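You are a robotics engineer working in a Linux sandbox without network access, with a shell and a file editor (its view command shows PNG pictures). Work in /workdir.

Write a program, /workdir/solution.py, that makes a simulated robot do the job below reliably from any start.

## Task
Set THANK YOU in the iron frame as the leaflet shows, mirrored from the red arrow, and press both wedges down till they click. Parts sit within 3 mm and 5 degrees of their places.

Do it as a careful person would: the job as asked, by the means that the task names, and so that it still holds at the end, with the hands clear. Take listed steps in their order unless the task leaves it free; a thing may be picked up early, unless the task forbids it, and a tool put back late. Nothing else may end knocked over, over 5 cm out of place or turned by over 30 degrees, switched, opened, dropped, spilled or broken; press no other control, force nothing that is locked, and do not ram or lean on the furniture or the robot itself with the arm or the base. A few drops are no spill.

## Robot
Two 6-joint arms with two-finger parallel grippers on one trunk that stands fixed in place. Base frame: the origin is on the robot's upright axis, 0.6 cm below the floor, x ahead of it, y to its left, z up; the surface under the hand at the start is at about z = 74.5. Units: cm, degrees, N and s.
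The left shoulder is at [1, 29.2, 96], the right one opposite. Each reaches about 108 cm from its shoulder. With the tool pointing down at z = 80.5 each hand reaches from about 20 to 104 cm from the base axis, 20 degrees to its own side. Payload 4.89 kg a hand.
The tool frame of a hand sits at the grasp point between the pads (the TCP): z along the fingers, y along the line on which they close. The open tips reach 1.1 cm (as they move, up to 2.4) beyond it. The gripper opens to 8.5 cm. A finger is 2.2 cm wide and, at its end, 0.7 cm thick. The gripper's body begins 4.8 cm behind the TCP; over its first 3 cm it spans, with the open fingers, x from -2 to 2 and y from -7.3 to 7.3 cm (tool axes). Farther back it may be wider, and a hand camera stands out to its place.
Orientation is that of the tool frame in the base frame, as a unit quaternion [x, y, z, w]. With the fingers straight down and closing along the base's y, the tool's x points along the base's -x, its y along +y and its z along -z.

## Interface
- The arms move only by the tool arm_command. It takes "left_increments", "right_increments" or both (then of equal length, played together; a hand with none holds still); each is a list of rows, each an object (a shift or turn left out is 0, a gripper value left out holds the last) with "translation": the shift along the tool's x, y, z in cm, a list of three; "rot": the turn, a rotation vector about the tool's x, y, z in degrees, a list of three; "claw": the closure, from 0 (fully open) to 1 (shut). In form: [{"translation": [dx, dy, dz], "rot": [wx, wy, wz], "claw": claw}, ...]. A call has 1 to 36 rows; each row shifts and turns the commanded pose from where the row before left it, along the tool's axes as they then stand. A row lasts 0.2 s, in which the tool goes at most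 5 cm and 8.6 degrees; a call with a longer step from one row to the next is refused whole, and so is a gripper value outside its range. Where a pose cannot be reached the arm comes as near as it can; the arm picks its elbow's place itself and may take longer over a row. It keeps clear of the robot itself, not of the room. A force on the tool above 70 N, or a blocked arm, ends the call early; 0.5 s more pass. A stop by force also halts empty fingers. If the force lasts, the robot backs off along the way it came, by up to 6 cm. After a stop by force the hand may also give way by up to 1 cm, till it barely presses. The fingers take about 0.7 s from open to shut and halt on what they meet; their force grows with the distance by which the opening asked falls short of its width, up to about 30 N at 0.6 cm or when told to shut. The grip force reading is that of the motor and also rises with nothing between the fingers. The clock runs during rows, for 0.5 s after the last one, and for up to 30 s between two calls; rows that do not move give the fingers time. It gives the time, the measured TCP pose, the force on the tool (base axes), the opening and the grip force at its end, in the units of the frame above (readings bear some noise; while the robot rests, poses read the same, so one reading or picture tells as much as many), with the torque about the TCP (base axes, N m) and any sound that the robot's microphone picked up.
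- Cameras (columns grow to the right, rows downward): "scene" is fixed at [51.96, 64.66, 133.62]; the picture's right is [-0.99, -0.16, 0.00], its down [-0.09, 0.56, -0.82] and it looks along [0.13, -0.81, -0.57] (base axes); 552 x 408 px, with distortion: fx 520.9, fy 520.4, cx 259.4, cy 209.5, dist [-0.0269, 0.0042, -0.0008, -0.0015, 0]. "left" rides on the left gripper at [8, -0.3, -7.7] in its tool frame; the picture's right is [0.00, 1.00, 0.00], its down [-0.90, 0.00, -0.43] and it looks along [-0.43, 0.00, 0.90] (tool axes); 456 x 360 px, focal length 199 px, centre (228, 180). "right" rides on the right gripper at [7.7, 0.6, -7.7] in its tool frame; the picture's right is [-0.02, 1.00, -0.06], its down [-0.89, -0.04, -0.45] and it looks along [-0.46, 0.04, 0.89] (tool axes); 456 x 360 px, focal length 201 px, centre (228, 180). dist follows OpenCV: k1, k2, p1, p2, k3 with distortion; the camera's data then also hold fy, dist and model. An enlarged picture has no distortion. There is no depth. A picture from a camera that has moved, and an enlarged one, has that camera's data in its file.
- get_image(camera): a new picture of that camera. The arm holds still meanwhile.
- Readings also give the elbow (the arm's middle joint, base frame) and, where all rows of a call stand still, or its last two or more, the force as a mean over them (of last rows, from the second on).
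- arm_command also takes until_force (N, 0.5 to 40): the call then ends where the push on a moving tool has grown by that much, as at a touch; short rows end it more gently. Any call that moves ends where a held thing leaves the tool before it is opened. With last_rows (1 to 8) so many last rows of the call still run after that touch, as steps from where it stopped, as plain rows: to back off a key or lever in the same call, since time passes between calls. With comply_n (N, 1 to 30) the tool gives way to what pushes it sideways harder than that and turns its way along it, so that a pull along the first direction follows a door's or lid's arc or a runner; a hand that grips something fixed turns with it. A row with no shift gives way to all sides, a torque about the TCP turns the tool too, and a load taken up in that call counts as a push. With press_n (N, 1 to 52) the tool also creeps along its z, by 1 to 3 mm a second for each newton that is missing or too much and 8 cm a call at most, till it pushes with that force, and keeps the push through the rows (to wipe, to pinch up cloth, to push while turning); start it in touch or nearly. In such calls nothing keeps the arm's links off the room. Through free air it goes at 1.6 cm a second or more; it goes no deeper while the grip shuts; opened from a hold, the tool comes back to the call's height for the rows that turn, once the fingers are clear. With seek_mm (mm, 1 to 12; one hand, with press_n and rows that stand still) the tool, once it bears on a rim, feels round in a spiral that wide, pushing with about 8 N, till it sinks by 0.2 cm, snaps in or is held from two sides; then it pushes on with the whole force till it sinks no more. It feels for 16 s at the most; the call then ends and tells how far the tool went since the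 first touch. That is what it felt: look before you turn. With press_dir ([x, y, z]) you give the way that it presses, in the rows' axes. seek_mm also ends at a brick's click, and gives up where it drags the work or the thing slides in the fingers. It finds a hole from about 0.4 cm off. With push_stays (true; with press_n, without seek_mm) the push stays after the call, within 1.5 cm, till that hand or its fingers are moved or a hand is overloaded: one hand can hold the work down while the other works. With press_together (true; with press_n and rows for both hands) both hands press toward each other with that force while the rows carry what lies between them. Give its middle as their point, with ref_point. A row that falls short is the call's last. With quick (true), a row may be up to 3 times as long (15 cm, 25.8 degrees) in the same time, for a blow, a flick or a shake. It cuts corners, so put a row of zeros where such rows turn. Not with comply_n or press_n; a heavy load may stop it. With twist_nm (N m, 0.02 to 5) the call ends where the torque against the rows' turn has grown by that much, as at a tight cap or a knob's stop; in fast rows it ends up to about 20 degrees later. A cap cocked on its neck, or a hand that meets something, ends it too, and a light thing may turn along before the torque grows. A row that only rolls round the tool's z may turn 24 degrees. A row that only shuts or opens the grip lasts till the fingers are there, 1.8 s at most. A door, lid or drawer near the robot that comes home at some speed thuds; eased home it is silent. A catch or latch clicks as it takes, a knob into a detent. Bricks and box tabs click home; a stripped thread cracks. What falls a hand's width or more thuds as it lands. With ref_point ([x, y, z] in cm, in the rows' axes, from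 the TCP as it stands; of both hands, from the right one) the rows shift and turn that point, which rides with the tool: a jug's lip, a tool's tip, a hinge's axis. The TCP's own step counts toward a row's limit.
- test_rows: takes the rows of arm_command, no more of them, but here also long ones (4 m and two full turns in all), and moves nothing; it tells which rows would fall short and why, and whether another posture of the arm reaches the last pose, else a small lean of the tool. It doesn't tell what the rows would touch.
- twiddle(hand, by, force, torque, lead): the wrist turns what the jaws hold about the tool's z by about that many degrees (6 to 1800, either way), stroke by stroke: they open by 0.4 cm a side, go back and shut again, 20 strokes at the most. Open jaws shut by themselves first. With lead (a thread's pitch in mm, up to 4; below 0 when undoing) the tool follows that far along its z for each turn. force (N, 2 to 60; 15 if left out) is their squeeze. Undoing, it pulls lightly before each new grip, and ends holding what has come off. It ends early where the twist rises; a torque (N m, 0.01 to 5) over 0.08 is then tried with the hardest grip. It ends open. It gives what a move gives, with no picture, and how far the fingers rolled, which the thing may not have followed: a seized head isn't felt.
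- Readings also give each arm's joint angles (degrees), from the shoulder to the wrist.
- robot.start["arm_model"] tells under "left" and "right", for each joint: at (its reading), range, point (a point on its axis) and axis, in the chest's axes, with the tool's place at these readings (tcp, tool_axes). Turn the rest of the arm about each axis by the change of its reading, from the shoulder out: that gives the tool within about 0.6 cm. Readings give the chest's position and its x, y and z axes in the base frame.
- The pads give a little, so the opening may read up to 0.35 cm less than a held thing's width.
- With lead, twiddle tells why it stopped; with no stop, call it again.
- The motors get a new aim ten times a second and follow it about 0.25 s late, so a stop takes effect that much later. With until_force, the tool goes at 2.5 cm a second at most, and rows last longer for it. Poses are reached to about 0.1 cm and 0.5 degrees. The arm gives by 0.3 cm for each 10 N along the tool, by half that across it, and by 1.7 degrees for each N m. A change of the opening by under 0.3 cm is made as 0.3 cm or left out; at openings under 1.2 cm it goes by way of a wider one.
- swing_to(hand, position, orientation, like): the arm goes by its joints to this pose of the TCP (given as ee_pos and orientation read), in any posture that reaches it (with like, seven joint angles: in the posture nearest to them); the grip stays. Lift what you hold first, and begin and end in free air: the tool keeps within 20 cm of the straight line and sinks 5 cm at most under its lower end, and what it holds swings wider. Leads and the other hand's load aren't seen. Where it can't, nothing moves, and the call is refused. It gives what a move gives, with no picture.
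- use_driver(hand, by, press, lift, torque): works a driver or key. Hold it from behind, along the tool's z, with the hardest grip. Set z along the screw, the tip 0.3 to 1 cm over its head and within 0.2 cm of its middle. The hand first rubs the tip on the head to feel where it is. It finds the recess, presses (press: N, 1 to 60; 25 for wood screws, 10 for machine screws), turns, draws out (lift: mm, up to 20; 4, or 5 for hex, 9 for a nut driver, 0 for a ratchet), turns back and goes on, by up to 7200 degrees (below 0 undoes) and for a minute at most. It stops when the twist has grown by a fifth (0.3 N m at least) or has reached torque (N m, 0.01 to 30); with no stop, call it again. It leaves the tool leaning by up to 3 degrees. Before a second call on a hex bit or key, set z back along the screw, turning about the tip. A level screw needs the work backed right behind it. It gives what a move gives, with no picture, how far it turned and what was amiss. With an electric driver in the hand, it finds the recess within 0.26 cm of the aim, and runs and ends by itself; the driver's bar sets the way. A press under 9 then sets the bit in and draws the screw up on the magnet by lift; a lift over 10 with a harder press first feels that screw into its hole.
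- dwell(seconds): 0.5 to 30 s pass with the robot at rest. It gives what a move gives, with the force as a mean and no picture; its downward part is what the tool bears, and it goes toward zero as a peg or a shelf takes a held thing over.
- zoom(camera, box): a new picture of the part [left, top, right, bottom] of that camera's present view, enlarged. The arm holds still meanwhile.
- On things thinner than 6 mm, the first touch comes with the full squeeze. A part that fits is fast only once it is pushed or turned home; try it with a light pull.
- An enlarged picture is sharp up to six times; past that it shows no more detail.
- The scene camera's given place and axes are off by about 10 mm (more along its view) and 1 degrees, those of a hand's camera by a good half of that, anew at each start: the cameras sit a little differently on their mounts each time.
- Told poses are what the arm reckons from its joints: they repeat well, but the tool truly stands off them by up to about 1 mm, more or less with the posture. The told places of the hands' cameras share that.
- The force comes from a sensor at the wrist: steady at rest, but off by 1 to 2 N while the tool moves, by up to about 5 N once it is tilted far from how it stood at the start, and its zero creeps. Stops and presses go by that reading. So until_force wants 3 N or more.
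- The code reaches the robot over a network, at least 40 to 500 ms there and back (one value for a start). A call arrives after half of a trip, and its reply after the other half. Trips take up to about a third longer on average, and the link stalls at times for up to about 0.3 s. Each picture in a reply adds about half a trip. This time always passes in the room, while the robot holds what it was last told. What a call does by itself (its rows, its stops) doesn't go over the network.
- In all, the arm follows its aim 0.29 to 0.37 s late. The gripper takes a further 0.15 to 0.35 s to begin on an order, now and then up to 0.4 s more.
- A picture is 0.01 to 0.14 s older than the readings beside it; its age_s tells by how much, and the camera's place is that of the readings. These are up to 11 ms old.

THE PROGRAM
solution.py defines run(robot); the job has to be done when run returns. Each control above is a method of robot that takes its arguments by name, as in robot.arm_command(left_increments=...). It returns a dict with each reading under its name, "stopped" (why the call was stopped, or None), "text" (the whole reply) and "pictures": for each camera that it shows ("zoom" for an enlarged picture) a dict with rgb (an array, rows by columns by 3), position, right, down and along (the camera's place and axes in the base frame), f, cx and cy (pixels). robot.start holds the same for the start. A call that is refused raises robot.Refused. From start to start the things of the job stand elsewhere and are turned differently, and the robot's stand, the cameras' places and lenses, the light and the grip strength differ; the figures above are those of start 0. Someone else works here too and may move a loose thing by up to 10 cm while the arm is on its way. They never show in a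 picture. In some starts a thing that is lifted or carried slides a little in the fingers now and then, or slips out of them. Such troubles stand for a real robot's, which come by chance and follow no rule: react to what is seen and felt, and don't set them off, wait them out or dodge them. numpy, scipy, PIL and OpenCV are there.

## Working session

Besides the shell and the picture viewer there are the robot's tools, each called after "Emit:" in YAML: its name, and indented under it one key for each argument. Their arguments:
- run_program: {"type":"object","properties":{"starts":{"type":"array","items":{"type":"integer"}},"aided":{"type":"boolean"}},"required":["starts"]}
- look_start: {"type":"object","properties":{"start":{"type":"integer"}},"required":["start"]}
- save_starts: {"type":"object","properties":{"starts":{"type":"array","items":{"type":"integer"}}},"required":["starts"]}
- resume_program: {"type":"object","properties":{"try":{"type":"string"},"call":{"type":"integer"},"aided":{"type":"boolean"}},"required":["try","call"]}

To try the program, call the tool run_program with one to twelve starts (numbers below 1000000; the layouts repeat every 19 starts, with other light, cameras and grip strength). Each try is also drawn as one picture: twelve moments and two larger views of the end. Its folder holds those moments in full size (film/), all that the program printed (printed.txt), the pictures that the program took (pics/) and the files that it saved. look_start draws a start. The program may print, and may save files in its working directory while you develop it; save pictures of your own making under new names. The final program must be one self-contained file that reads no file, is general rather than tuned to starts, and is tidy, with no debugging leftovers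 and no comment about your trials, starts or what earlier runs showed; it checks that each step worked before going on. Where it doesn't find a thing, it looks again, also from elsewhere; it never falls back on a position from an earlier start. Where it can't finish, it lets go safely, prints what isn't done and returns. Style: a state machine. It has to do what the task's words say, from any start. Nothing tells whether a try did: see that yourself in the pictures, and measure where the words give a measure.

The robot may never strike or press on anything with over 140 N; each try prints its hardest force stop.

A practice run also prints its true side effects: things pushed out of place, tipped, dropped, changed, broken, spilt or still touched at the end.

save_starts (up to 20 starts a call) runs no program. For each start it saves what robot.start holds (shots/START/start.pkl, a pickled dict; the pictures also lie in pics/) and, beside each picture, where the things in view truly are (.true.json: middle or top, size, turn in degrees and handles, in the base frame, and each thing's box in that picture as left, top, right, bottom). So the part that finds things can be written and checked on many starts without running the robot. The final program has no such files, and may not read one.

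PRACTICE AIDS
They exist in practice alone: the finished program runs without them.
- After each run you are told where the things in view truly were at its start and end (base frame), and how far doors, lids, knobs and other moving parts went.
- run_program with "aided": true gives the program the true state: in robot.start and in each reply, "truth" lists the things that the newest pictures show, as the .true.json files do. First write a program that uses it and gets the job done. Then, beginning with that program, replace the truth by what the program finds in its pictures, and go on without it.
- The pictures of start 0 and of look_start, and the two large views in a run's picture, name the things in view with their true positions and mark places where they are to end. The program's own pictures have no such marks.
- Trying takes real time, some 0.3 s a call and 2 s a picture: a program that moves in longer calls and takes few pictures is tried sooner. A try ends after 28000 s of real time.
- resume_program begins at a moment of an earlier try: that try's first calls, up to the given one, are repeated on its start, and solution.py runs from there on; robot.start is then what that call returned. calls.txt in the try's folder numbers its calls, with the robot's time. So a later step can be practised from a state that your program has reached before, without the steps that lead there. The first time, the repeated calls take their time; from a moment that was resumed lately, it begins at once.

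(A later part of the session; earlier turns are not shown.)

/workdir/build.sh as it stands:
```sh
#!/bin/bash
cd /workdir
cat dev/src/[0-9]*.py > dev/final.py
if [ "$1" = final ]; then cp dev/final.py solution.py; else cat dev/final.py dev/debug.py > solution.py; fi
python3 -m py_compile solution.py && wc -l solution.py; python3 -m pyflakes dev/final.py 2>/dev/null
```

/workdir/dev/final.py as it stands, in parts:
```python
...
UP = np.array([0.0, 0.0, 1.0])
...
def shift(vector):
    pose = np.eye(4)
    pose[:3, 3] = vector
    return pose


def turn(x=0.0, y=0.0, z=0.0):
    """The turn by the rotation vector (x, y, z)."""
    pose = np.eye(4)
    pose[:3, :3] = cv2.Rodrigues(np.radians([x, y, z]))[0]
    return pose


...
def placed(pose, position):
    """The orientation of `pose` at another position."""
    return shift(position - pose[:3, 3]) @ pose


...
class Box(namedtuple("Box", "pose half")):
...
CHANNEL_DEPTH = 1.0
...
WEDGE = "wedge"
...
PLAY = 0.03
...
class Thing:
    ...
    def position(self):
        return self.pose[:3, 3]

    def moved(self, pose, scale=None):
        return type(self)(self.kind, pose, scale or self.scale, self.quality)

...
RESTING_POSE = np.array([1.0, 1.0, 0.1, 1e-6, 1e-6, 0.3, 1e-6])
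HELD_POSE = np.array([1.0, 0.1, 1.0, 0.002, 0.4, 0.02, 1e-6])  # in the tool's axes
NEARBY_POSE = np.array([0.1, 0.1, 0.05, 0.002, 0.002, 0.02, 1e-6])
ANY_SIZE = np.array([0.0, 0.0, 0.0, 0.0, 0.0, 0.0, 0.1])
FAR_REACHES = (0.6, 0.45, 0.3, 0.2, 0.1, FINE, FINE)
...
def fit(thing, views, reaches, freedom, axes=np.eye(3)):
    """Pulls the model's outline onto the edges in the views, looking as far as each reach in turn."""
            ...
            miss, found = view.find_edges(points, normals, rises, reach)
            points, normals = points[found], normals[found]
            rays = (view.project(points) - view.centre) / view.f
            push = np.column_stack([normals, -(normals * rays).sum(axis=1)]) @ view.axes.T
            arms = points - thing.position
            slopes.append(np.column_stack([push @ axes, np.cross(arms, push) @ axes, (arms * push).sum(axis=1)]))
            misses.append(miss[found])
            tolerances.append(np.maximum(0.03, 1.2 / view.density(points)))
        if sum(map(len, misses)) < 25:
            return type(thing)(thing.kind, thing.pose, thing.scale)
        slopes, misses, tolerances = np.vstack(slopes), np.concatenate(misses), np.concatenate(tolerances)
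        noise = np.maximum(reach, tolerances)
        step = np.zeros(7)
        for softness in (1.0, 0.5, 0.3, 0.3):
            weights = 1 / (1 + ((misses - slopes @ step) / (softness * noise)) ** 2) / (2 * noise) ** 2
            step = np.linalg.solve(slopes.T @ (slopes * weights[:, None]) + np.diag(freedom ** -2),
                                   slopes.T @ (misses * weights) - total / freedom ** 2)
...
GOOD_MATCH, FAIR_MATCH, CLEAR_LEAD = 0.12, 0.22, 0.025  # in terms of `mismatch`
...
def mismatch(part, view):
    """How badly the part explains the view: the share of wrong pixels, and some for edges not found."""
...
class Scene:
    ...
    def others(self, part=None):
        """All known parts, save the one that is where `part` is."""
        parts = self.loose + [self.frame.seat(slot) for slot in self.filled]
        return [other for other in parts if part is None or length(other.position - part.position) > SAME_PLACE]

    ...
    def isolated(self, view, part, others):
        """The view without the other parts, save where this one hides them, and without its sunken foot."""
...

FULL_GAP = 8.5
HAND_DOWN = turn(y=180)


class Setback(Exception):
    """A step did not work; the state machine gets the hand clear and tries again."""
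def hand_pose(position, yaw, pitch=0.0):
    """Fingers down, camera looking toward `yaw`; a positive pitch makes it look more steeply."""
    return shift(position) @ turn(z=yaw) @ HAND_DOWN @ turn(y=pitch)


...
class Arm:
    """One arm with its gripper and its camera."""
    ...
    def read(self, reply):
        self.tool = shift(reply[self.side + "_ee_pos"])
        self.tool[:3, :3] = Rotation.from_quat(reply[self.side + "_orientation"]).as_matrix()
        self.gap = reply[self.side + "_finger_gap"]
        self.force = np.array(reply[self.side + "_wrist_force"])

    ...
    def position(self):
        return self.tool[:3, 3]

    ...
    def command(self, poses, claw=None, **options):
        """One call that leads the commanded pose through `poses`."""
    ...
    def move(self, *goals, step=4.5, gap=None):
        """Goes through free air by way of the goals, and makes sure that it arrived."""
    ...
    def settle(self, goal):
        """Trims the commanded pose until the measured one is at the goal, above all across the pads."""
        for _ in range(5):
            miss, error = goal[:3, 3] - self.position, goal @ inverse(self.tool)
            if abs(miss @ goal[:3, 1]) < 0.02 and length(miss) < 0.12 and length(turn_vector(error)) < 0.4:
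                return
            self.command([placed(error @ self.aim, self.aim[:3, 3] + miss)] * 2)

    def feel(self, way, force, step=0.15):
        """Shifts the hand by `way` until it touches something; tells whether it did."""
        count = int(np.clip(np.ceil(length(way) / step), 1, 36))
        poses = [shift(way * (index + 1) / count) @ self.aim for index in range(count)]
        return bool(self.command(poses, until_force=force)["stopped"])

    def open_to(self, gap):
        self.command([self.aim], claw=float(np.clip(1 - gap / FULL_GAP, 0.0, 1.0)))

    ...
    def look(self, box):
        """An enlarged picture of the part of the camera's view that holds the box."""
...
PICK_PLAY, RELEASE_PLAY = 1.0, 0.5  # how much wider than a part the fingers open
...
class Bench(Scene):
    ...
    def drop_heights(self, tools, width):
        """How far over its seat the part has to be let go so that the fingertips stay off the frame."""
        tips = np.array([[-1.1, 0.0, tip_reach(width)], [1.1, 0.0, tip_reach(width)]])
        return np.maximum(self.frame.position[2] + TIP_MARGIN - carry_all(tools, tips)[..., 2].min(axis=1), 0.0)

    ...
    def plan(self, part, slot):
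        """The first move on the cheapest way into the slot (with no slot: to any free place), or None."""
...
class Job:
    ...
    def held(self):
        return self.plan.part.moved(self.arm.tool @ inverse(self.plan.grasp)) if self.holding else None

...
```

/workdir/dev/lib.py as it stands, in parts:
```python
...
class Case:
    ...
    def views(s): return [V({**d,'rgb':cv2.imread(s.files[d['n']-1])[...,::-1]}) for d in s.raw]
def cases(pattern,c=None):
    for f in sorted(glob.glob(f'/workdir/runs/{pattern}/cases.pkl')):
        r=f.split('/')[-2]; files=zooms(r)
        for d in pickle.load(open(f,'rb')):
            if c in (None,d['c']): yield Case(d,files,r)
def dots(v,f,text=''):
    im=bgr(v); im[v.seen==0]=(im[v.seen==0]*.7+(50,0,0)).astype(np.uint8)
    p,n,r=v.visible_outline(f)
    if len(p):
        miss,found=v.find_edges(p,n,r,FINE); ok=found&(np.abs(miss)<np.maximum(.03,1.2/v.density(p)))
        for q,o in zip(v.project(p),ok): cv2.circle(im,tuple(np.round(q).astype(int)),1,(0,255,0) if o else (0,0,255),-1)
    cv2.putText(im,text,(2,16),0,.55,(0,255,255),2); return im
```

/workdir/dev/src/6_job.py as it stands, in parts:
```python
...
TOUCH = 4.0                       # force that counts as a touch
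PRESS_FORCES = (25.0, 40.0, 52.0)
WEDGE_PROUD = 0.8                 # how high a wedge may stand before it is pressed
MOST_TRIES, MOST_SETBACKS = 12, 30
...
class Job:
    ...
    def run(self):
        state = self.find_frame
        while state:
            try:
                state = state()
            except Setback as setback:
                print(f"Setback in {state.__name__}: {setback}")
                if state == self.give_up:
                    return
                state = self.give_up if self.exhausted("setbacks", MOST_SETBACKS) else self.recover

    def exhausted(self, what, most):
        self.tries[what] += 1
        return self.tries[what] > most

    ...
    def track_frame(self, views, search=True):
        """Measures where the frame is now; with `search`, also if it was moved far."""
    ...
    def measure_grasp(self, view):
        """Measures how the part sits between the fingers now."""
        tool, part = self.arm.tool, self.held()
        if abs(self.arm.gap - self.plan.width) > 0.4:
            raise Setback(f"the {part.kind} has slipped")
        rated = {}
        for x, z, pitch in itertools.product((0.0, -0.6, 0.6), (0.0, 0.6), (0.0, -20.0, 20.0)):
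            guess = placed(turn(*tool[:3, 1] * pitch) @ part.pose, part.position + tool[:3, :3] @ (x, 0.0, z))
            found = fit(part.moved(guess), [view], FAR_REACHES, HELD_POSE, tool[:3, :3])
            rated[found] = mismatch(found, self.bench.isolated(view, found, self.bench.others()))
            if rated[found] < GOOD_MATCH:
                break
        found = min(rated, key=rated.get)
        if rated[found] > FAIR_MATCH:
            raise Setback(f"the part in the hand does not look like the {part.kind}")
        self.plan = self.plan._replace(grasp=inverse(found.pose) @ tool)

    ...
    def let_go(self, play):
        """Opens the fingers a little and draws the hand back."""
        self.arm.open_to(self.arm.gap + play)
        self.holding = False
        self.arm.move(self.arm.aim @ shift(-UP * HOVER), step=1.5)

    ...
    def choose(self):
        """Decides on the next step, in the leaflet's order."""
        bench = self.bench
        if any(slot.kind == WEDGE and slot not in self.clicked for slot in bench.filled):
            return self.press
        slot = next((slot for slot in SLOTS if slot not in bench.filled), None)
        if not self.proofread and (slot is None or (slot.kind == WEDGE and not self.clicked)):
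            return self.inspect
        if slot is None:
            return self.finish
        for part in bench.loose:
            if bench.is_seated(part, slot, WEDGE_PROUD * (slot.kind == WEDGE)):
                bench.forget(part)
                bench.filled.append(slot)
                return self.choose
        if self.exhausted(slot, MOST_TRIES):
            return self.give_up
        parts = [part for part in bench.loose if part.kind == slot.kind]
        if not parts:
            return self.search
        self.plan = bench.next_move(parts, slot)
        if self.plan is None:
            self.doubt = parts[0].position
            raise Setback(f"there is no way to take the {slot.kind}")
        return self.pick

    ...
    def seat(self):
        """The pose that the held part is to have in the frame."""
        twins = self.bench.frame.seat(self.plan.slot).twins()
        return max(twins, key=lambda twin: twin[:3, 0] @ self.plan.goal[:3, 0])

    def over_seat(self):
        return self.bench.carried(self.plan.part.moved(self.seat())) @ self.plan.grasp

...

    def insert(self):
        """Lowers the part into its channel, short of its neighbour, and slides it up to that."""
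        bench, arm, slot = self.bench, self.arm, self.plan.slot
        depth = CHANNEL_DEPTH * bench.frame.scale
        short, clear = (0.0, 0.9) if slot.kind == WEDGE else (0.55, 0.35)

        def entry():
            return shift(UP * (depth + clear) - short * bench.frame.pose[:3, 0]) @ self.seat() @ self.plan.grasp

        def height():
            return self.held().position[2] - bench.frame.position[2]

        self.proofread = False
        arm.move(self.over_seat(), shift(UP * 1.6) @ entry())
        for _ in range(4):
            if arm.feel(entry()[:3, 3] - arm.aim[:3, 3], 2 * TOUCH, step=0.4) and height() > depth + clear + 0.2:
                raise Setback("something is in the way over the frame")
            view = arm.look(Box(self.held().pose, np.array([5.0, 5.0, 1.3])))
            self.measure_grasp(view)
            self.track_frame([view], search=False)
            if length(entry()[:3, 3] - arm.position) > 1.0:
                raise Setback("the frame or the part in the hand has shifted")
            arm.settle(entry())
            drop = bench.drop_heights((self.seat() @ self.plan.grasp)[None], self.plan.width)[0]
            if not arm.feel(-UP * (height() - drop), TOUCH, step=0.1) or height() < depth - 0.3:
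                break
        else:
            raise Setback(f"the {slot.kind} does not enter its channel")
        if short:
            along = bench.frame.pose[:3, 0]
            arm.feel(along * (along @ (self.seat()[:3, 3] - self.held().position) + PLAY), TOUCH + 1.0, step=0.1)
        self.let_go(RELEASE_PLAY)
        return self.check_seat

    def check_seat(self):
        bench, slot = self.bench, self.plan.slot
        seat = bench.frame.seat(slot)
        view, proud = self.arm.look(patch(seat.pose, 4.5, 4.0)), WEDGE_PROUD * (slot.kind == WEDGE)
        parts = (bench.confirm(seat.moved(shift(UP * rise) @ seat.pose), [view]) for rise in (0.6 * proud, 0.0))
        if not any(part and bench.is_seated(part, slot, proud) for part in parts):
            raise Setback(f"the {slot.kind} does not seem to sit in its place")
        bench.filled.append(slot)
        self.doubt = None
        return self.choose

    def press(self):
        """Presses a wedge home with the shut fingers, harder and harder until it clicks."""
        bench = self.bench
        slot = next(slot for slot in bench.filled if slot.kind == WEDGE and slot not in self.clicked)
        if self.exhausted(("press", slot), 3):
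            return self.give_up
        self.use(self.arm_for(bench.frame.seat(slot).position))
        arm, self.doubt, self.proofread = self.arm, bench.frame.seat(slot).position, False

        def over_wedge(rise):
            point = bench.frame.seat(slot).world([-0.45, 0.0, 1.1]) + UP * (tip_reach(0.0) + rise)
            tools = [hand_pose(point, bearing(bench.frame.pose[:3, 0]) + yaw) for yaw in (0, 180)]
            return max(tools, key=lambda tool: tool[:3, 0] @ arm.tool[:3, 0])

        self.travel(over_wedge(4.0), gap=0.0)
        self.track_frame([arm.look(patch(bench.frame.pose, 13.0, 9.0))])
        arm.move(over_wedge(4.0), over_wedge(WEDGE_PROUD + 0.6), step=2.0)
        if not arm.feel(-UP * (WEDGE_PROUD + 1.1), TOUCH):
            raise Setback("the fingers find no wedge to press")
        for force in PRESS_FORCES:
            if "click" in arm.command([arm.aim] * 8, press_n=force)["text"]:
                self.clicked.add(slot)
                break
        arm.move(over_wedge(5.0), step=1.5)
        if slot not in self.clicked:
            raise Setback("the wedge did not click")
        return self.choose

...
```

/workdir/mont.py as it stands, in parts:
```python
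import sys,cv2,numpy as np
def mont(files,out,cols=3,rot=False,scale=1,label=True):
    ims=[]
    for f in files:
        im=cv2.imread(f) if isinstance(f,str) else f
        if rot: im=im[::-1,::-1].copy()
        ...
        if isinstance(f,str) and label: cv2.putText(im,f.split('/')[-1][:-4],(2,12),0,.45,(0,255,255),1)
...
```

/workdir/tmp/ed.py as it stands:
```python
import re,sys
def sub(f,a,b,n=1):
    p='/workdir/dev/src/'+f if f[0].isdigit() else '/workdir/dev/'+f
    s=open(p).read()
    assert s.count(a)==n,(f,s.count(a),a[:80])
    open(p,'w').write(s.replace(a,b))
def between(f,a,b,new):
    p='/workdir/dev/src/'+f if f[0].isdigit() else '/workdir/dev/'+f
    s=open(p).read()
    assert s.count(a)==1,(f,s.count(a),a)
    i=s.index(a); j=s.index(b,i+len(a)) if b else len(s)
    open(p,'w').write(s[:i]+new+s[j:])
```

View /workdir/tmp/a.png

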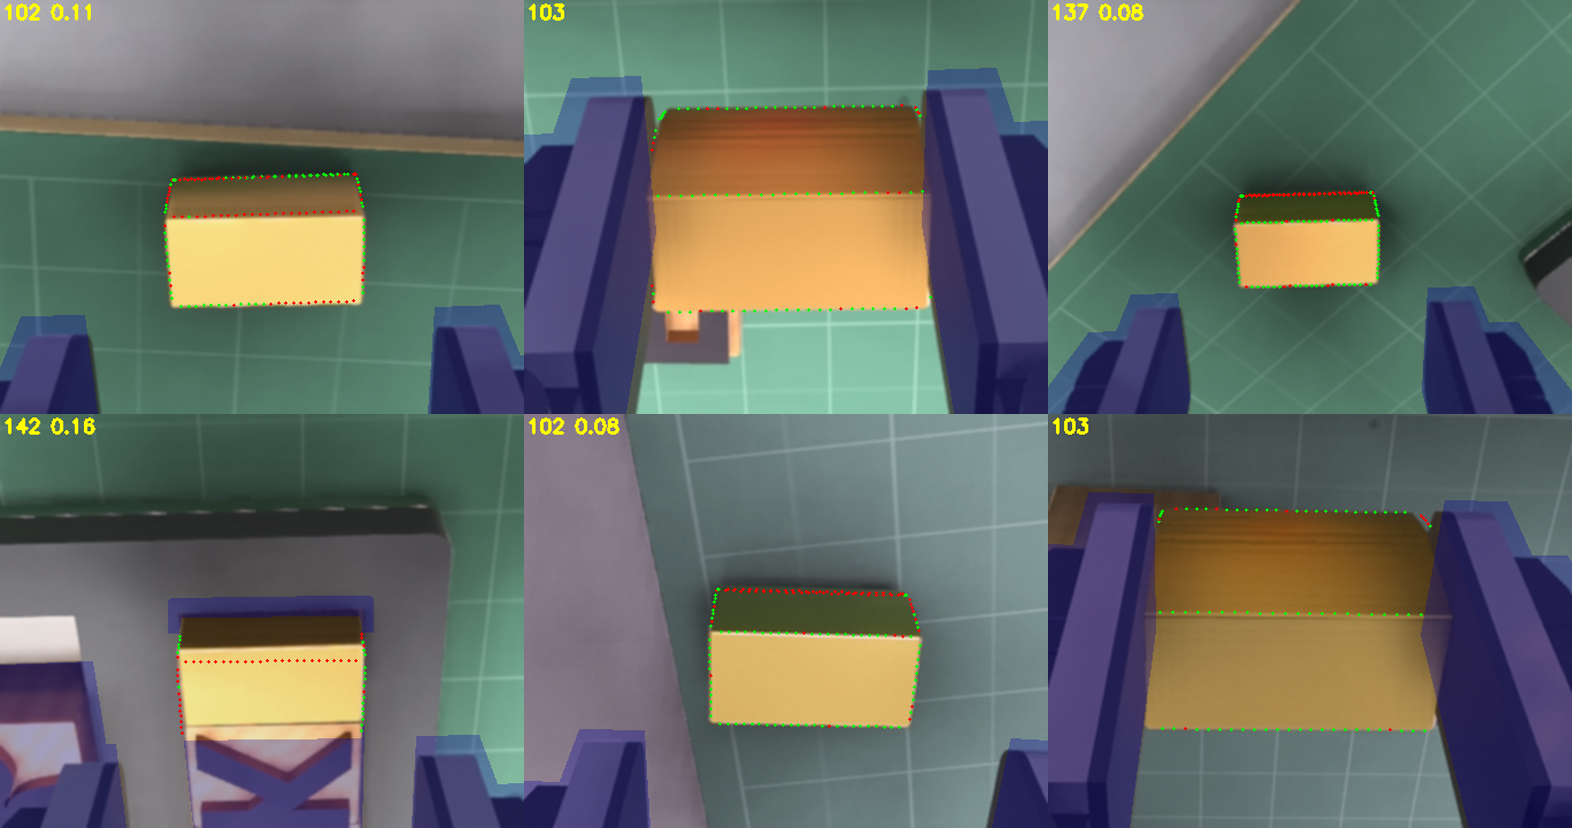

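```bash
cd /workdir && for s in 7 4; do echo == $s; awk '/^\[inspect/{exit} 1' runs/011_start$s/log.txt | grep -v "as much as\|\[bring\|\[insert\|\[check_seat\|mismatch\|way 1.60\|way 2\." | cut -c1-125 ; done | head -190
```

```text
== 7
[find_frame] #0 t=0 pic=0 cpu=1
[calibrate] #5 t=9 pic=2 cpu=1
    handeye [ 0.09  0.1  -0.87] [-0.17  0.04  0.56] [69.3   3.83 76.33] -89.825 20.714 [0.13 0.04 0.2  0.31 0.13 0.34]
    handeye [-0.81 -0.26  1.98] [-0.06 -0.23 -0.27] [69.37  3.87 76.28] -89.733 20.718 [0.12 0.12 0.15 0.15 0.1  0.1 ]
[survey] #31 t=63 pic=14 cpu=3
    frame q 0.895 moved [ 0.04 -0.06  0.07] -0.109 pic 24
    recognise 2 N 0.053 0.228 [52.9  15.66 75.27] tilt 13 pic 26
    recognise 2 sprig 0.030 0.194 [65.07 28.29 75.68] tilt 0 pic 28
    recognise 2 Y 0.038 0.217 [72.11 29.13 75.67] tilt 0 pic 30
    recognise 2 U 0.045 0.176 [77.2  38.86 75.28] tilt 14 pic 32
    recognise 2 A 0.026 0.271 [80.09 33.75 75.7 ] tilt 0 pic 34
    recognise 2 L 0.037 0.273 [76.92 19.19 75.68] tilt 0 pic 36
    recognise 2 H 0.049 0.180 [79.28  3.66 75.7 ] tilt 0 pic 38
    recognise 2 E 0.045 0.135 [ 69.41 -11.44  75.66] tilt 0 pic 40
    recognise 2 O 0.035 0.085 [ 60.49 -26.36  75.68] tilt 0 pic 42
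    recognise 2 T 0.054 0.134 [ 73.9  -33.27  74.93] tilt 0 pic 44
    recognise 2 wedge 0.125 0.077 [ 74.37 -26.74  75.69] tilt 0 pic 46
    recognise 2 wedge 0.125 0.077 [ 74.37 -26.74  75.69] tilt 0 pic 46
    recognise 3 wedge 0.133 0.072 [ 74.38 -26.73  75.69] tilt 0 pic 47
    recognise 4 wedge 0.125 0.155 [ 74.39 -26.73  75.67] tilt 0 pic 48
    recognise 5 wedge 0.118 0.181 [ 74.41 -26.72  75.65] tilt 0 pic 49
    recognise 2 K 0.057 0.117 [ 85.   -19.34  75.3 ] tilt 21 pic 51
    recognise 2 wedge 0.056 0.133 [80.79 -3.69 75.68] tilt 0 pic 53
[pick] #111 t=278 pic=53 cpu=42 T right 2.366 slot [ 73.9  -33.27  74.93] [-0.    0.    2.16] [0. 0. 0.]
    grasp change [-0.01 -0.07 -0.01] [ 0.   -0.61 -0.42] gap 3.61/3.61
    frame q 0.867 moved [-0.11  0.07 -0.05] 0.073 pic 56
    grasp change [ 0.02 -0.01 -0.02] [-0.   -0.08  0.03] gap 3.61/3.61
    frame q 0.863 moved [-0.01 -0.02  0.  ] 0.081 pic 57
    settle 1 [ 0.02  0.02 -0.05] [ 0.16  0.28 -0.22]
    feel True way 1.11 went 0.38 F [ 0.1 -1.3  0.4] [-0.6   0.    1.08]
    feel False way 0.43 went 0.46 F [ 0.3 -0.6 -0.4] [-0.32 -0.07  1.44]
    grasp change [-0.01 -0.01  0.01] [ 0.   -0.01 -0.05] gap 3.61/3.61
    frame q 0.846 moved [-0.01  0.01  0.03] 0.018 pic 58
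    settle 1 [ 0.   -0.    0.04] [0.16 0.27 0.24]
    feel False way 1.03 went 0.92 F [ 0.5  0.  -0.6] [-0.56 -0.    0.46]
    feel False way 0.59 went 0.52 F [-0.2  1.9 -0.1] [-0.05 -0.    0.46]
    seated T True [-0.18  0.02  0.  ] [-0.   -0.    0.24]
[pick] #133 t=317 pic=59 cpu=43 H left 3.036 slot [79.28  3.66 75.7 ] [-0.    0.    2.16] [0. 0. 0.]
    grasp change [ 0.03 -0.07  0.02] [-0.   -0.16 -0.09] gap 3.61/3.61
    frame q 0.857 moved [ 0.06 -0.06 -0.01] -0.238 pic 62
    grasp change [-0.01 -0.    0.01] [-0.    0.01  0.05] gap 3.61/3.61
    frame q 0.844 moved [0.04 0.02 0.02] 0.045 pic 63
    settle 2 [ 0.02 -0.01  0.01] [-0.1  -0.13  0.26]
    feel False way 1.14 went 1.06 F [ 0.2 -0.9  0.3] [-0.52  0.01  0.34]
    feel False way 0.55 went 0.44 F [ 0.   2.1 -0.1] [-0.08 -0.03  0.35]
    seated H True [-0.1  -0.01  0.02] [-0.    0.    0.58]
[pick] #154 t=357 pic=64 cpu=43 A left 2.479 slot [80.09 33.75 75.7 ] [-0.    0.    2.16] [0. 0. 0.]
    grasp change [0.01 0.   0.03] [ 0.   -0.29 -0.01] gap 3.61/3.61
    frame q 0.877 moved [-0.03 -0.03 -0.  ] -0.051 pic 67
    grasp change [ 0.  0. -0.] [ 0.   -0.11  0.  ] gap 3.61/3.61
    frame q 0.819 moved [-0.    0.02  0.02] 0.063 pic 68
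    settle 5 [ 0.04 -0.06 -0.03] [-0.14 -0.13 -0.24]
    feel False way 1.09 went 1.11 F [ 0.1 -0.4 -0.1] [-0.54 -0.03  0.33]
    feel False way 0.57 went 0.49 F [-0.3 -0.7 -0.7] [-0.05 -0.02  0.32]
    seated A True [-0.05 -0.02  0.05] [-0.    0.   -0.13]
[pick] #176 t=392 pic=69 cpu=44 N left 2.194 slot [52.9  15.66 75.27] [-0.    0.    2.16] [0. 0. 0.]
    grasp change [-0.    0.01  0.05] [ 0.    0.18 -0.21] gap 3.61/3.61
    frame q 0.893 moved [-0.    0.03 -0.01] -0.044 pic 72
    grasp change [ 0.01 -0.   -0.  ] [0.   0.02 0.05] gap 3.61/3.61
    frame q 0.807 moved [ 0.   -0.03 -0.01] 0.054 pic 73
    settle 2 [ 0.08  0.02 -0.05] [ 0.24 -0.26  0.15]
    feel False way 1.18 went 1.19 F [-0.2 -1.1  0.2] [-0.59  0.04  0.27]
    feel False way 0.62 went 0.61 F [-0.1  0.9  0.3] [0.02 0.04 0.26]
    seated N True [0.02 0.05 0.03] [-0.    0.    0.04]
[pick] #195 t=427 pic=74 cpu=44 K right 4.428 slot [ 85.   -19.34  75.3 ] [ 0.12 -0.    2.2 ] [ -23.49   -0.   -178.46]
    grasp change [-0.03  0.01  0.08] [-0.    0.25  0.3 ] gap 3.61/3.61
    frame q 0.871 moved [ 0.03  0.08 -0.02] 0.034 pic 77
    grasp change [-0.3   0.01  0.24] [-0.  -1.3 -0. ] gap 3.61/3.61
    frame q 0.963 moved [-0.01  0.03 -0.02] 0.184 pic 78
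    settle 1 [-0.03 -0.   -0.02] [0.25 0.04 0.07]
    feel False way 1.30 went 1.31 F [0.3 0.1 0.3] [-0.59  0.01  0.13]
    feel True way 0.62 went 0.41 F [0.6 2.3 0. ] [-0.2  -0.03  0.13]
    seated K True [ 0.25 -0.01  0.02] [0.   0.   0.33]
[pick] #215 t=468 pic=79 cpu=45 Y left 2.334 slot [72.11 29.13 75.67] [-0.    0.    2.16] [0. 0. 0.]
    grasp change [ 0.03 -0.06 -0.04] [ 0.   -0.58 -0.09] gap 3.61/3.61
    frame q 0.888 moved [-0.03 -0.12 -0.  ] -0.223 pic 82
    grasp change [ 0.01 -0.   -0.01] [ 0.    0.01 -0.01] gap 3.61/3.61
    frame q 0.936 moved [0.02 0.01 0.02] 0.025 pic 83
    settle 0 [ 0.   -0.   -0.05] [ 0.17 -0.28 -0.16]
    feel False way 1.10 went 1.15 F [-0.1 -1.1  0.7] [-0.56 -0.04  0.3 ]
    feel True way 0.59 went 0.46 F [ 0.3  0.6 -0.6] [-0.11  0.03  0.29]
    seated Y True [-0.08  0.04  0.05] [-0.    0.   -0.09]
[pick] #234 t=507 pic=84 cpu=45 O right 2.115 slot [ 60.49 -26.36  75.68] [-0.    0.    2.16] [0. 0. 0.]
    grasp change [0.01 0.02 0.02] [ 0.    0.01 -0.07] gap 3.61/3.61
    frame q 0.862 moved [-0.02  0.05 -0.02] 0.143 pic 87
    grasp change [ 0.02 -0.   -0.01] [ 0.    0.04 -0.13] gap 3.61/3.61
    frame q 0.891 moved [0.01 0.   0.01] 0.010 pic 88
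    settle 4 [-0.03  0.01 -0.  ] [0.07 0.18 0.03]
    feel False way 1.19 went 1.23 F [-0.3 -0.9 -0.5] [-0.55  0.02  0.19]
    feel False way 0.58 went 0.48 F [ 0.5  2.7 -0.3] [-0.08 -0.01  0.21]
    seated O True [-0.06 -0.03  0.01] [-0.    0.    0.18]
[pick] #257 t=548 pic=89 cpu=46 U left 2.991 slot [77.2  38.86 75.28] [-0.45  0.    2.16] [0. 0. 0.]
    grasp change [ 0.06 -0.04  0.01] [-0.   -0.06  0.07] gap 3.61/3.61
    frame q 0.845 moved [ 0.02 -0.07  0.01] -0.084 pic 92
    grasp change [-0.01 -0.    0.01] [ 0.    0.15 -0.04] gap 3.61/3.61
    frame q 0.884 moved [0.   0.03 0.01] -0.022 pic 93
    settle 5 [ 0.02 -0.    0.07] [-0.12  0.2   0.1 ]
    feel False way 1.08 went 1.00 F [-0.4 -1.  -0.7] [-0.65 -0.02  0.34]
    feel False way 0.68 went 0.66 F [-0.2  1.6 -0.2] [ 0.01 -0.02  0.28]
    seated U True [ 0.01 -0.03  0.04] [-0.    0.    0.09]
[pick] #280 t=592 pic=94 cpu=47 sprig left 2.115 slot [65.07 28.29 75.68] [ 0.   -0.    2.16] [  -0.   -0. -180.]
    grasp change [ 0.01 -0.04  0.03] [-0.   -0.08 -0.08] gap 3.61/3.61
    frame q 0.917 moved [ 0.07  0.04 -0.01] -0.031 pic 97
    grasp change [ 0.01 -0.   -0.01] [-0.    0.11  0.01] gap 3.61/3.61
    frame q 0.833 moved [-0.03 -0.03  0.  ] 0.133 pic 98
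    settle 3 [ 0.05 -0.   -0.02] [-0.02 -0.09  0.1 ]
    feel False way 1.18 went 1.19 F [ 0.6 -0.5 -0.7] [-0.56  0.05  0.25]
    feel False way 0.59 went 0.63 F [ 2.   0.1 -0.8] [0.07 0.05 0.21]
    seated sprig True [0.11 0.   0.06] [-0.    0.   -0.12]
== 4
[find_frame] #0 t=0 pic=0 cpu=1
[calibrate] #5 t=9 pic=2 cpu=1
    handeye [ 0.04 -0.08  0.67] [-0.22 -0.15  0.1 ] [66.24  4.84 76.08] -93.423 18.676 [0.14 0.11 0.12 0.13 0.23 0.15]
    handeye [0.23 0.58 1.49] [ 0.29  0.43 -0.78] [66.25  4.9  75.97] -93.370 18.675 [0.1  0.09 0.09 0.15 0.09 0.14]
[survey] #31 t=60 pic=14 cpu=3
    frame q 0.889 moved [ 0.05 -0.02  0.16] -0.043 pic 24
    recognise 2 U 0.070 0.072 [50.24 14.43 74.73] tilt 0 pic 26
    recognise 2 sprig 0.053 0.169 [58.86 30.63 75.53] tilt 0 pic 28
    recognise 2 N 0.056 0.217 [54.7   5.25 75.5 ] tilt 0 pic 30
    recognise 2 wedge 0.034 0.132 [52.46 -2.96 75.58] tilt 0 pic 32
    recognise 2 H 0.050 0.156 [76.44 35.39 75.53] tilt 0 pic 34
    recognise 2 L 0.044 0.296 [74.67 20.71 75.53] tilt 0 pic 36
    recognise 2 E 0.063 0.148 [ 65.25 -11.39  75.44] tilt 0 pic 38
    recognise 2 T 0.062 0.149 [ 61.22 -29.51  75.49] tilt 0 pic 40
    recognise 2 O 0.053 0.105 [ 61.04 -20.2   75.46] tilt 0 pic 42
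    recognise 2 A 0.058 0.269 [ 75.47 -31.05  75.38] tilt 0 pic 44
    recognise 2 wedge 0.040 0.041 [80.76 -8.93 74.54] tilt 90 pic 46
    recognise 2 K 0.049 0.151 [80.97 -1.94 75.07] tilt 26 pic 48
    recognise 2 Y 0.041 0.164 [81.8  14.56 75.17] tilt 17 pic 50
[pick] #106 t=241 pic=50 cpu=34 T right 2.125 slot [ 61.22 -29.51  75.49] [ 0.   -0.    2.19] [  -0.   -0. -180.]
    grasp change [-0.03 -0.05  0.01] [ 0.    0.11 -0.08] gap 3.25/3.26
    frame q 0.902 moved [-0.04  0.01 -0.14] 0.053 pic 53
    grasp change [-0.01 -0.    0.01] [-0.    0.54 -0.07] gap 3.25/3.26
    frame q 0.863 moved [-0.01 -0.01  0.02] 0.036 pic 54
    settle 4 [-0.04  0.01 -0.04] [-0.2  -0.22  0.23]
    feel False way 1.03 went 1.01 F [-0.3 -0.4  0.3] [-0.6  -0.02  0.34]
    feel False way 0.63 went 0.63 F [-0.3  0.1  0.1] [ 0.04 -0.03  0.32]
    seated T True [0.06 0.02 0.01] [-0.    0.    0.17]
[pick] #128 t=282 pic=55 cpu=34 H left 2.818 slot [76.44 35.39 75.53] [-0.45  0.    2.19] [0. 0. 0.]
    grasp change [-0.06  0.09  0.02] [0.   0.3  0.08] gap 3.25/3.26
    frame q 0.879 moved [0.07 0.01 0.08] -0.102 pic 58
    grasp change [0.   0.01 0.01] [-0.    0.26  0.02] gap 3.25/3.26
    frame q 0.893 moved [ 0.03 -0.01  0.01] -0.026 pic 59
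    settle 3 [-0.03  0.02 -0.01] [-0.29  0.13  0.14]
    feel False way 1.04 went 1.02 F [ 0.5 -0.7  1. ] [-0.56 -0.02  0.29]
    feel False way 0.59 went 0.62 F [ 0.8 -0.2  1.4] [ 0.07 -0.02  0.29]
    seated H True [-0.05 -0.03  0.02] [-0.    0.    0.15]
[pick] #149 t=318 pic=60 cpu=35 A right 2.872 slot [ 75.47 -31.05  75.38] [-0.45  0.    2.19] [0. 0. 0.]
    grasp change [ 0.06  0.05 -0.03] [ 0.   -0.45  0.11] gap 3.25/3.26
    frame q 0.914 moved [-0.05  0.04 -0.1 ] 0.078 pic 63
    grasp change [ 0.01  0.   -0.01] [-0.    0.02  0.08] gap 3.25/3.26
    frame q 0.907 moved [-0.05  0.   -0.  ] 0.040 pic 64
    settle 5 [-0.01  0.03  0.01] [-0.   -0.01  0.05]
    feel False way 0.98 went 1.00 F [-0.2  0.   0.5] [-0.54  0.03  0.29]
    feel False way 0.57 went 0.59 F [ 0.1 -0.1  0.3] [0.05 0.03 0.27]
    seated A True [ 0.07 -0.02  0.02] [-0.    0.   -0.17]
[pick] #172 t=361 pic=65 cpu=35 N left 2.412 slot [54.7   5.25 75.5 ] [ 0.   -0.    2.19] [  -0.   -0. -180.]
    grasp change [ 0.02  0.01 -0.02] [-0.    0.26  0.17] gap 3.25/3.26
    frame q 0.899 moved [ 0.07 -0.04  0.08] -0.100 pic 68
    grasp change [ 0.  0. -0.] [-0.    0.01  0.1 ] gap 3.25/3.26
    frame q 0.910 moved [ 0.01 -0.    0.01] -0.041 pic 69
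    settle 1 [ 0.05 -0.01 -0.02] [-0.1  -0.12  0.33]
    feel False way 1.01 went 0.98 F [0.1 0.1 2. ] [-0.48 -0.01  0.35]
    feel False way 0.51 went 0.42 F [1.1 0.1 1.7] [-0.06 -0.04  0.33]
    seated N True [-0.04 -0.01  0.02] [-0.   -0.   -0.78]
[pick] #191 t=394 pic=70 cpu=36 K right 5.494 slot [80.97 -1.94 75.07] [-1.08  0.    2.29] [  0. -15.   0.]
    grasp change [-0.04  0.01  0.08] [ 0.    1.08 -0.03] gap 3.29/3.26
    frame q 0.933 moved [-0.08  0.04 -0.07] 0.159 pic 73
    grasp change [-0.   -0.    0.02] [ 0.    0.5  -0.07] gap 3.29/3.26
    frame q 0.845 moved [ 0.04 -0.01 -0.05] -0.075 pic 74
    settle 4 [-0.06 -0.02 -0.05] [-0.04 -0.15 -0.16]
    feel False way 1.10 went 1.16 F [ 0.   0.1 -0.1] [-0.56  0.04  0.21]
    feel False way 0.59 went 0.51 F [ 0.6  0.3 -0.4] [-0.05 -0.    0.17]
    seated K True [-0.12 -0.02  0.  ] [-0.    0.    0.17]
[pick] #213 t=431 pic=75 cpu=37 Y left 8.589 STOP [81.8  14.56 75.17] [-0.   -0.58  2.17] [-11.77 -11.77 -89.44]
[set_down] #220 t=450 pic=76 cpu=37
    grasp change [-0.06  0.06  0.1 ] [ 0.    0.96 -0.1 ] gap 2.42/2.39
    feel True way 1.10 went 0.86 F [ 0.3 -1.1  1.9] 
[pick] #227 t=462 pic=77 cpu=38 Y left 2.973 slot [66.65 20.63 75.6 ] [-0.    0.    2.19] [0. 0. 0.]
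    grasp change [-0.02  0.03  0.06] [-0.   -0.38  0.21] gap 3.25/3.26
    frame q 0.843 moved [ 0.05 -0.05  0.11] -0.066 pic 80
    grasp change [ 0.01 -0.   -0.01] [0.   0.2  0.04] gap 3.25/3.26
    frame q 0.863 moved [-0.03  0.01  0.02] 0.105 pic 81
    settle 5 [-0.01 -0.03  0.01] [-0.06  0.56  0.07]
    feel False way 1.15 went 1.15 F [-0.1 -0.8  1.5] [-0.56  0.01  0.14]
    feel False way 0.59 went 0.58 F [1.2 1.7 0.9] [ 0.02 -0.    0.08]
    seated Y True [-0.03 -0.04  0.03] [-0.   -0.    0.13]
[pick] #249 t=495 pic=82 cpu=38 O right 2.886 slot [ 61.04 -20.2   75.46] [-0.    0.    2.19] [0. 0. 0.]
    grasp change [0.01 0.06 0.01] [ 0.    0.08 -0.1 ] gap 3.25/3.26
```

```bash
cd /workdir && cat dev/final.py - > solution.py <<'E'

def run(robot):
    for side, y in (("left", 9.0), ("right", 0.0)):
        arm = Arm(robot, side)
        if side == "left":
            other = Arm(robot, "right"); other.move(other.rest)
        else:
            arm = other
        arm.move(hand_pose([66.3, y, 82.0], 90), hand_pose([66.3, y, 79.5], 90), gap=0.0)
        arm.feel(-UP * 2, 4.0)
        print('touch', arm.position, arm.force)
        for force in (20, 30, 40, 48, 54, 60, 63):
            r = arm.command([shift((arm.force - UP * force) * (0.012, 0.012, 0.024)) @ arm.aim] * 4)
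            print(force, arm.position, arm.aim[:3, 3].round(2), arm.force, r['stopped'])
        arm.move(hand_pose([66.3, y, 84.0], 90), step=1.5)
        arm.move(arm.rest)
E
python3 - <<'E'
exec(open('/workdir/dev/lib.py').read())
ims=[]
for c in cases('011_start7','grasp'):
    if c.held.kind=='K':
        v=c.S.isolated(c.views[0],c.held,c.S.others())
        for vv in (c.views[0],v):
            p=fit(c.held,[vv],FAR_REACHES,HELD_POSE,c.tool[:3,:3]); print(c.n,p.quality,(p.position-c.held.position)@c.tool[:3,:3],mismatch(p,v),mismatch(c.held,v))
        ims+=[dots(v,c.held),dots(v,p)]
mont(ims,'tmp/a.png',2,scale=1.5)
E
```

```text
76 0.8905109489051095 [-0.03  0.01  0.08] 0.03638267548425744 0.037683298914946955
76 0.8897058823529411 [-0.03  0.01  0.08] 0.038184698921262805 0.037683298914946955
78 0.8014184397163121 [-0.3   0.01  0.24] 0.07851690714511467 0.07800117537663873
78 0.9081632653061225 [ 0.11 -0.01 -0.08] 0.04359257026137342 0.07800117537663873
```

View /workdir/tmp/a.png

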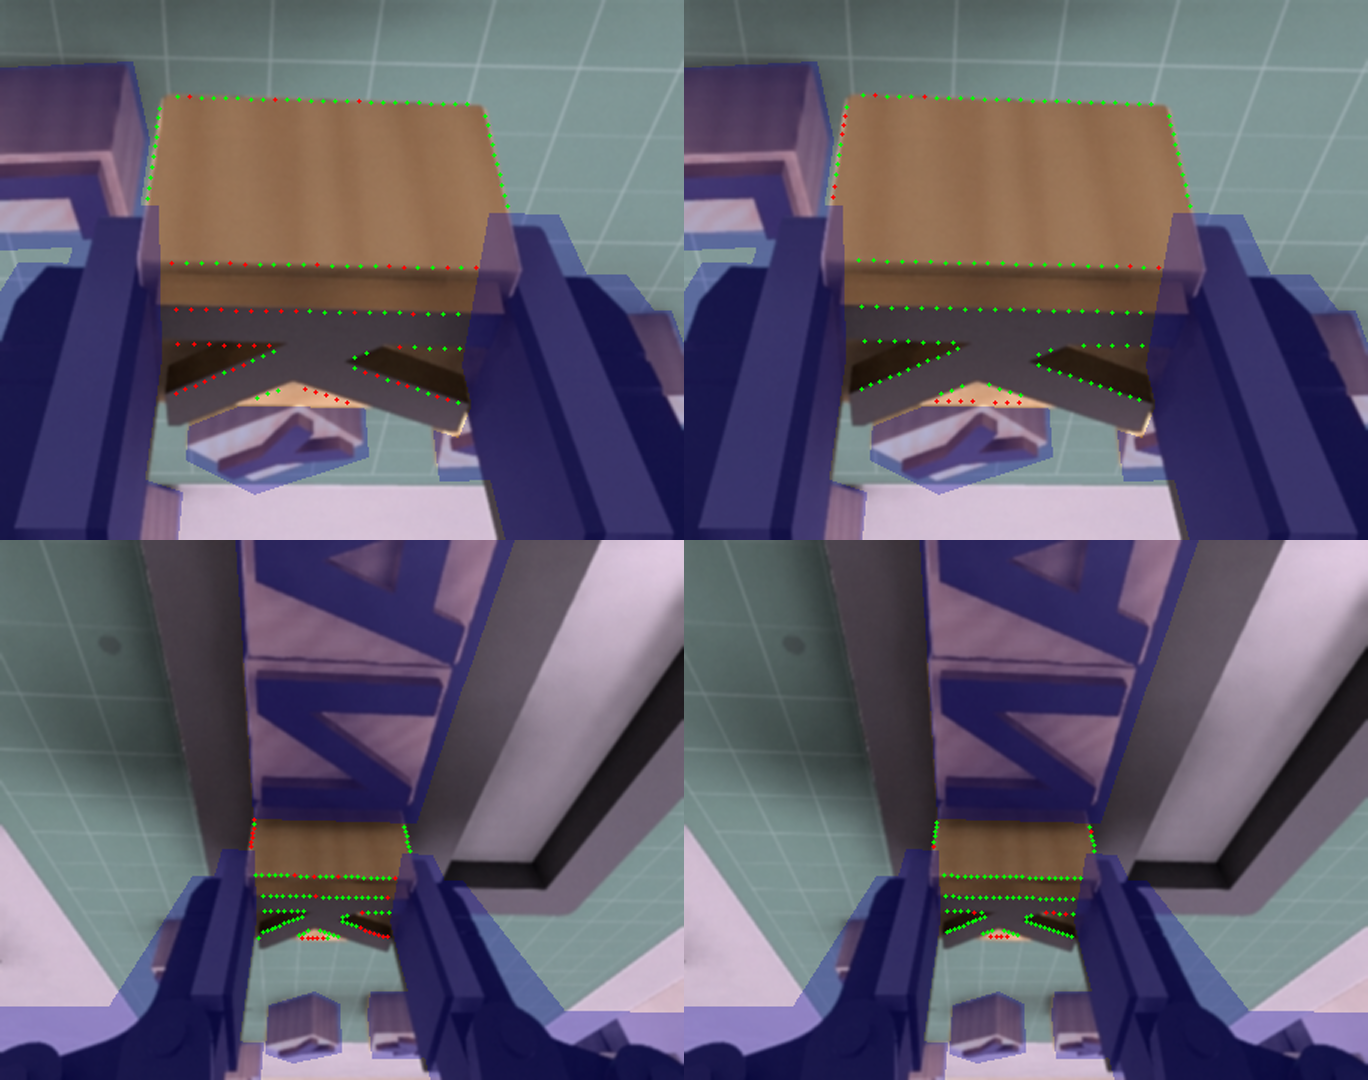

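Emit:
run_program:
  starts: [4]
  aided: true

```text
start 4: the program ran to its end; ended at 52 s after 23 calls; force stops 0; side effects: none; picture: runs/012_start4/film.png
truly, at the start (base frame, cm): letter t block middle [61.3, -29.5, 75.6], turned 116.0 degrees; letter h block middle [76.4, 35.4, 75.6], turned 178.0 degrees; letter a block middle [75.5, -31.0, 75.6], turned 136.0 degrees; letter n block middle [54.7, 5.3, 75.6], turned -97.0 degrees; letter k block middle [81.0, -2.0, 75.2], turned -35.0 degrees; letter y block middle [81.9, 14.6, 75.2], turned -101.0 degrees; letter o block middle [61.1, -20.2, 75.6], turned 45.0 degrees; letter u block middle [50.2, 14.5, 74.8], turned 129.0 degrees; sprig block middle [58.9, 30.7, 75.6], turned 161.0 degrees; brass wedge middle [52.5, -2.9, 75.5], turned 1.0 degrees; brass wedge middle [80.8, -8.9, 74.6], turned -8.0 degrees; iron type frame middle [66.2, 4.9, 75.2], turned -93.0 degrees; green project board middle [65.8, 4.9, 74.1], turned -93.0 degrees; letter l block middle [74.7, 20.8, 75.6], turned -88.0 degrees; letter e block middle [65.3, -11.4, 75.6], turned -95.0 degrees
truly, at the end (base frame, cm): letter t block middle [61.3, -29.5, 75.6], turned 116.0 degrees; letter h block middle [76.4, 35.5, 75.6], turned 178.0 degrees; letter a block middle [75.5, -31.0, 75.6], turned 136.0 degrees; letter n block middle [54.8, 5.3, 75.6], turned -97.0 degrees; letter k block middle [81.0, -2.0, 75.2], turned -35.0 degrees; letter y block middle [81.9, 14.6, 75.2], turned -100.0 degrees; letter o block middle [61.1, -20.2, 75.6], turned 45.0 degrees; letter u block middle [50.2, 14.5, 74.8], turned 129.0 degrees; sprig block middle [58.9, 30.7, 75.6], turned 161.0 degrees; brass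 wedge middle [52.6, -2.9, 75.5], turned 1.0 degrees; brass wedge middle [80.8, -8.9, 74.6], turned -8.0 degrees
touch [66.3   9.03 78.49] [ 0.3 -0.3  1. ]
20 [66.3   9.04 78.48] [66.3   9.   78.03] [-2.9  1.7 11.7] None
30 [66.31  9.03 78.48] [66.27  9.02 77.59] [-5.1  2.5 20.3] None
40 [66.3   9.03 78.48] [66.21  9.05 77.12] [-4.2  2.9 29.9] None
48 [66.31  9.03 78.48] [66.16  9.08 76.69] [-4.7  1.8 38.1] None
54 [66.31  9.03 78.48] [66.1   9.1  76.31] [-7.   2.5 46.7] None
60 [66.31  9.02 78.48] [66.02  9.13 75.99] [-4.8  2.3 52.6] None
63 [66.31  9.02 78.48] [65.96  9.16 75.74] [-3.8  0.3 56.2] None
touch [6.643e+01 2.000e-02 7.835e+01] [-0.3  0.1  0.8]
20 [6.642e+01 1.000e-02 7.834e+01] [66.3   0.   77.89] [-2.4 -1.6 10.6] None
30 [6.642e+01 1.000e-02 7.834e+01] [ 6.627e+01 -2.000e-02  7.742e+01] [-1.9 -1.1 18.6] None
40 [6.642e+01 2.000e-02 7.834e+01] [ 6.624e+01 -3.000e-02  7.691e+01] [-4.9 -2.6 29.3] None
48 [6.642e+01 2.000e-02 7.834e+01] [ 6.619e+01 -6.000e-02  7.646e+01] [-5.1 -2.5 38.9] None
54 [6.643e+01 2.000e-02 7.834e+01] [66.12 -0.09 76.1 ] [-6.9 -3.7 44.7] None
60 [6.643e+01 3.000e-02 7.834e+01] [66.04 -0.14 75.73] [-5.6 -4.4 52.4] None
63 [6.643e+01 3.000e-02 7.833e+01] [65.97 -0.19 75.48] [-4.9 -3.5 57.9] None
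```

```bash
cd /workdir && python3 - <<'E'
exec(open('/workdir/tmp/ed.py').read())
J='6_job.py'
sub('2_vision.py','if sum(map(len, misses)) < 25:','if sum(map(len, misses)) < 15:')
sub('2_vision.py',"HELD_POSE = np.array([1.0, 0.1, 1.0, 0.002, 0.4, 0.02, 1e-6])  # in the tool's axes\n","HELD_POSE = np.array([1.0, 0.1, 1.0, 0.002, 0.004, 0.02, 1e-6])  # in the tool's axes\nSLID_POSE = np.array([1.0, 0.1, 1.0, 0.002, 0.4, 0.02, 1e-6])\n")
between(J,'''        rated = {}
        for x, z, pitch''','''        found = min(rated''','''        rated, others = {}, self.bench.others()
        slides = itertools.product((0.0, -20.0, 20.0), (0.0, -0.6, 0.6), (0.0, 0.6), [SLID_POSE])
        for pitch, x, z, freedom in [(0.0, 0.0, 0.0, HELD_POSE), *slides]:
            guess = part.moved(placed(turn(*tool[:3, 1] * pitch) @ part.pose, part.position + tool[:3, :3] @ (x, 0.0, z)))
            found = fit(guess, [self.bench.isolated(view, guess, others)], FAR_REACHES, freedom, tool[:3, :3])
            rated[found] = mismatch(found, self.bench.isolated(view, found, others))
            if rated[found] < GOOD_MATCH and found.quality > 0.75:
                break
''')
between(J,'    def insert(self):','    def check_seat','''    def insert(self):
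        """Lowers the part into its channel, short of its neighbour, and slides it up to that."""
        bench, arm, slot = self.bench, self.arm, self.plan.slot
        depth = CHANNEL_DEPTH * bench.frame.scale
        short, clear = (0.12, 0.9) if slot.kind == WEDGE else (0.55, 0.35)
        aside = ENTRY_OFFSETS[self.tries["insert", slot] % len(ENTRY_OFFSETS)]
        self.tries["insert", slot] += 1
        self.proofread = False

        def entry():
            return shift(bench.frame.pose[:3, :3] @ (-short, aside, depth + clear)) @ self.seat() @ self.plan.grasp

        def height():
            return self.held().position[2] - bench.frame.position[2]

        arm.move(self.over_seat(), shift(UP * 1.6) @ entry())
        drop = bench.drop_heights((self.seat() @ self.plan.grasp)[None], self.plan.width)[0]
        if not arm.feel(-UP * 1.6, 2 * TOUCH, step=0.4):
            self.track_frame([arm.look(Box(self.held().pose, np.array([5.0, 5.0, 1.3])))], search=False)
            arm.settle(entry())
            arm.feel(-UP * (height() - drop), TOUCH, step=0.1)
        if height() > depth - 0.2:
            if aside == ENTRY_OFFSETS[-1]:
                raise Setback(f"the {slot.kind} does not enter its channel")
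            arm.move(shift(UP * 1.6) @ entry(), self.over_seat(), step=1.5)
            return self.bring
        along = bench.frame.pose[:3, 0]
        arm.feel(along * (along @ (self.seat()[:3, 3] - self.held().position) + PLAY), TOUCH + 1.0, step=0.1)
        if height() > drop + 0.2:
            arm.feel(-UP * (height() - drop), TOUCH, step=0.1)
        self.let_go(RELEASE_PLAY)
        return self.check_seat

''')
sub(J,'for rise in (0.6 * proud, 0.0))','for rise in sorted({0.0, proud}))')
between(J,'''        for force in PRESS_FORCES:''','''        arm.move(over_wedge(5.0)''','''        for force in PRESS_FORCES:
            if any(sound in str(arm.push(force).get("heard")) for sound in ("snap", "click")):
                self.clicked.add(slot)
                break
''')
sub(J,'PRESS_FORCES = (25.0, 40.0, 52.0)\n','PRESS_FORCES = (15.0, 25.0, 33.0, 40.0, 46.0, 52.0, 57.0, 61.0)\nENTRY_OFFSETS = (0.0, 0.0, 0.06, -0.06, 0.12, -0.12)  # across the channel, from try to try\n')
sub(J,'WEDGE_PROUD = 0.8 ','WEDGE_PROUD = 0.6 ')
sub('4_arm.py','    def open_to(self','''    def push(self, force):
        """Leads the commanded pose on until the hand bears straight down with about this force."""
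        reply = self.command([shift((self.force - UP * force) * GIVE) @ self.aim] * 5)
        if reply["stopped"] and not reply.get("heard"):
            raise Setback(reply["stopped"])
        return reply

    def open_to(self''')
sub('4_arm.py','FULL_GAP = 8.5\n','FULL_GAP = 8.5\nGIVE = np.array([0.012, 0.012, 0.04])  # of the arm, per newton\n')
sub(J,'self.exhausted("setbacks", MOST_SETBACKS)','self.exhausted("setbacks", MOST_SETBACKS + 3)')
sub(J,'if self.exhausted(slot, MOST_TRIES):','if self.exhausted(slot, MOST_TRIES) or self.tries["setbacks"] > MOST_SETBACKS:')
E
./build.sh; cp dev/final.py dev/versions/v013.py
```

```text
1763 solution.py
```

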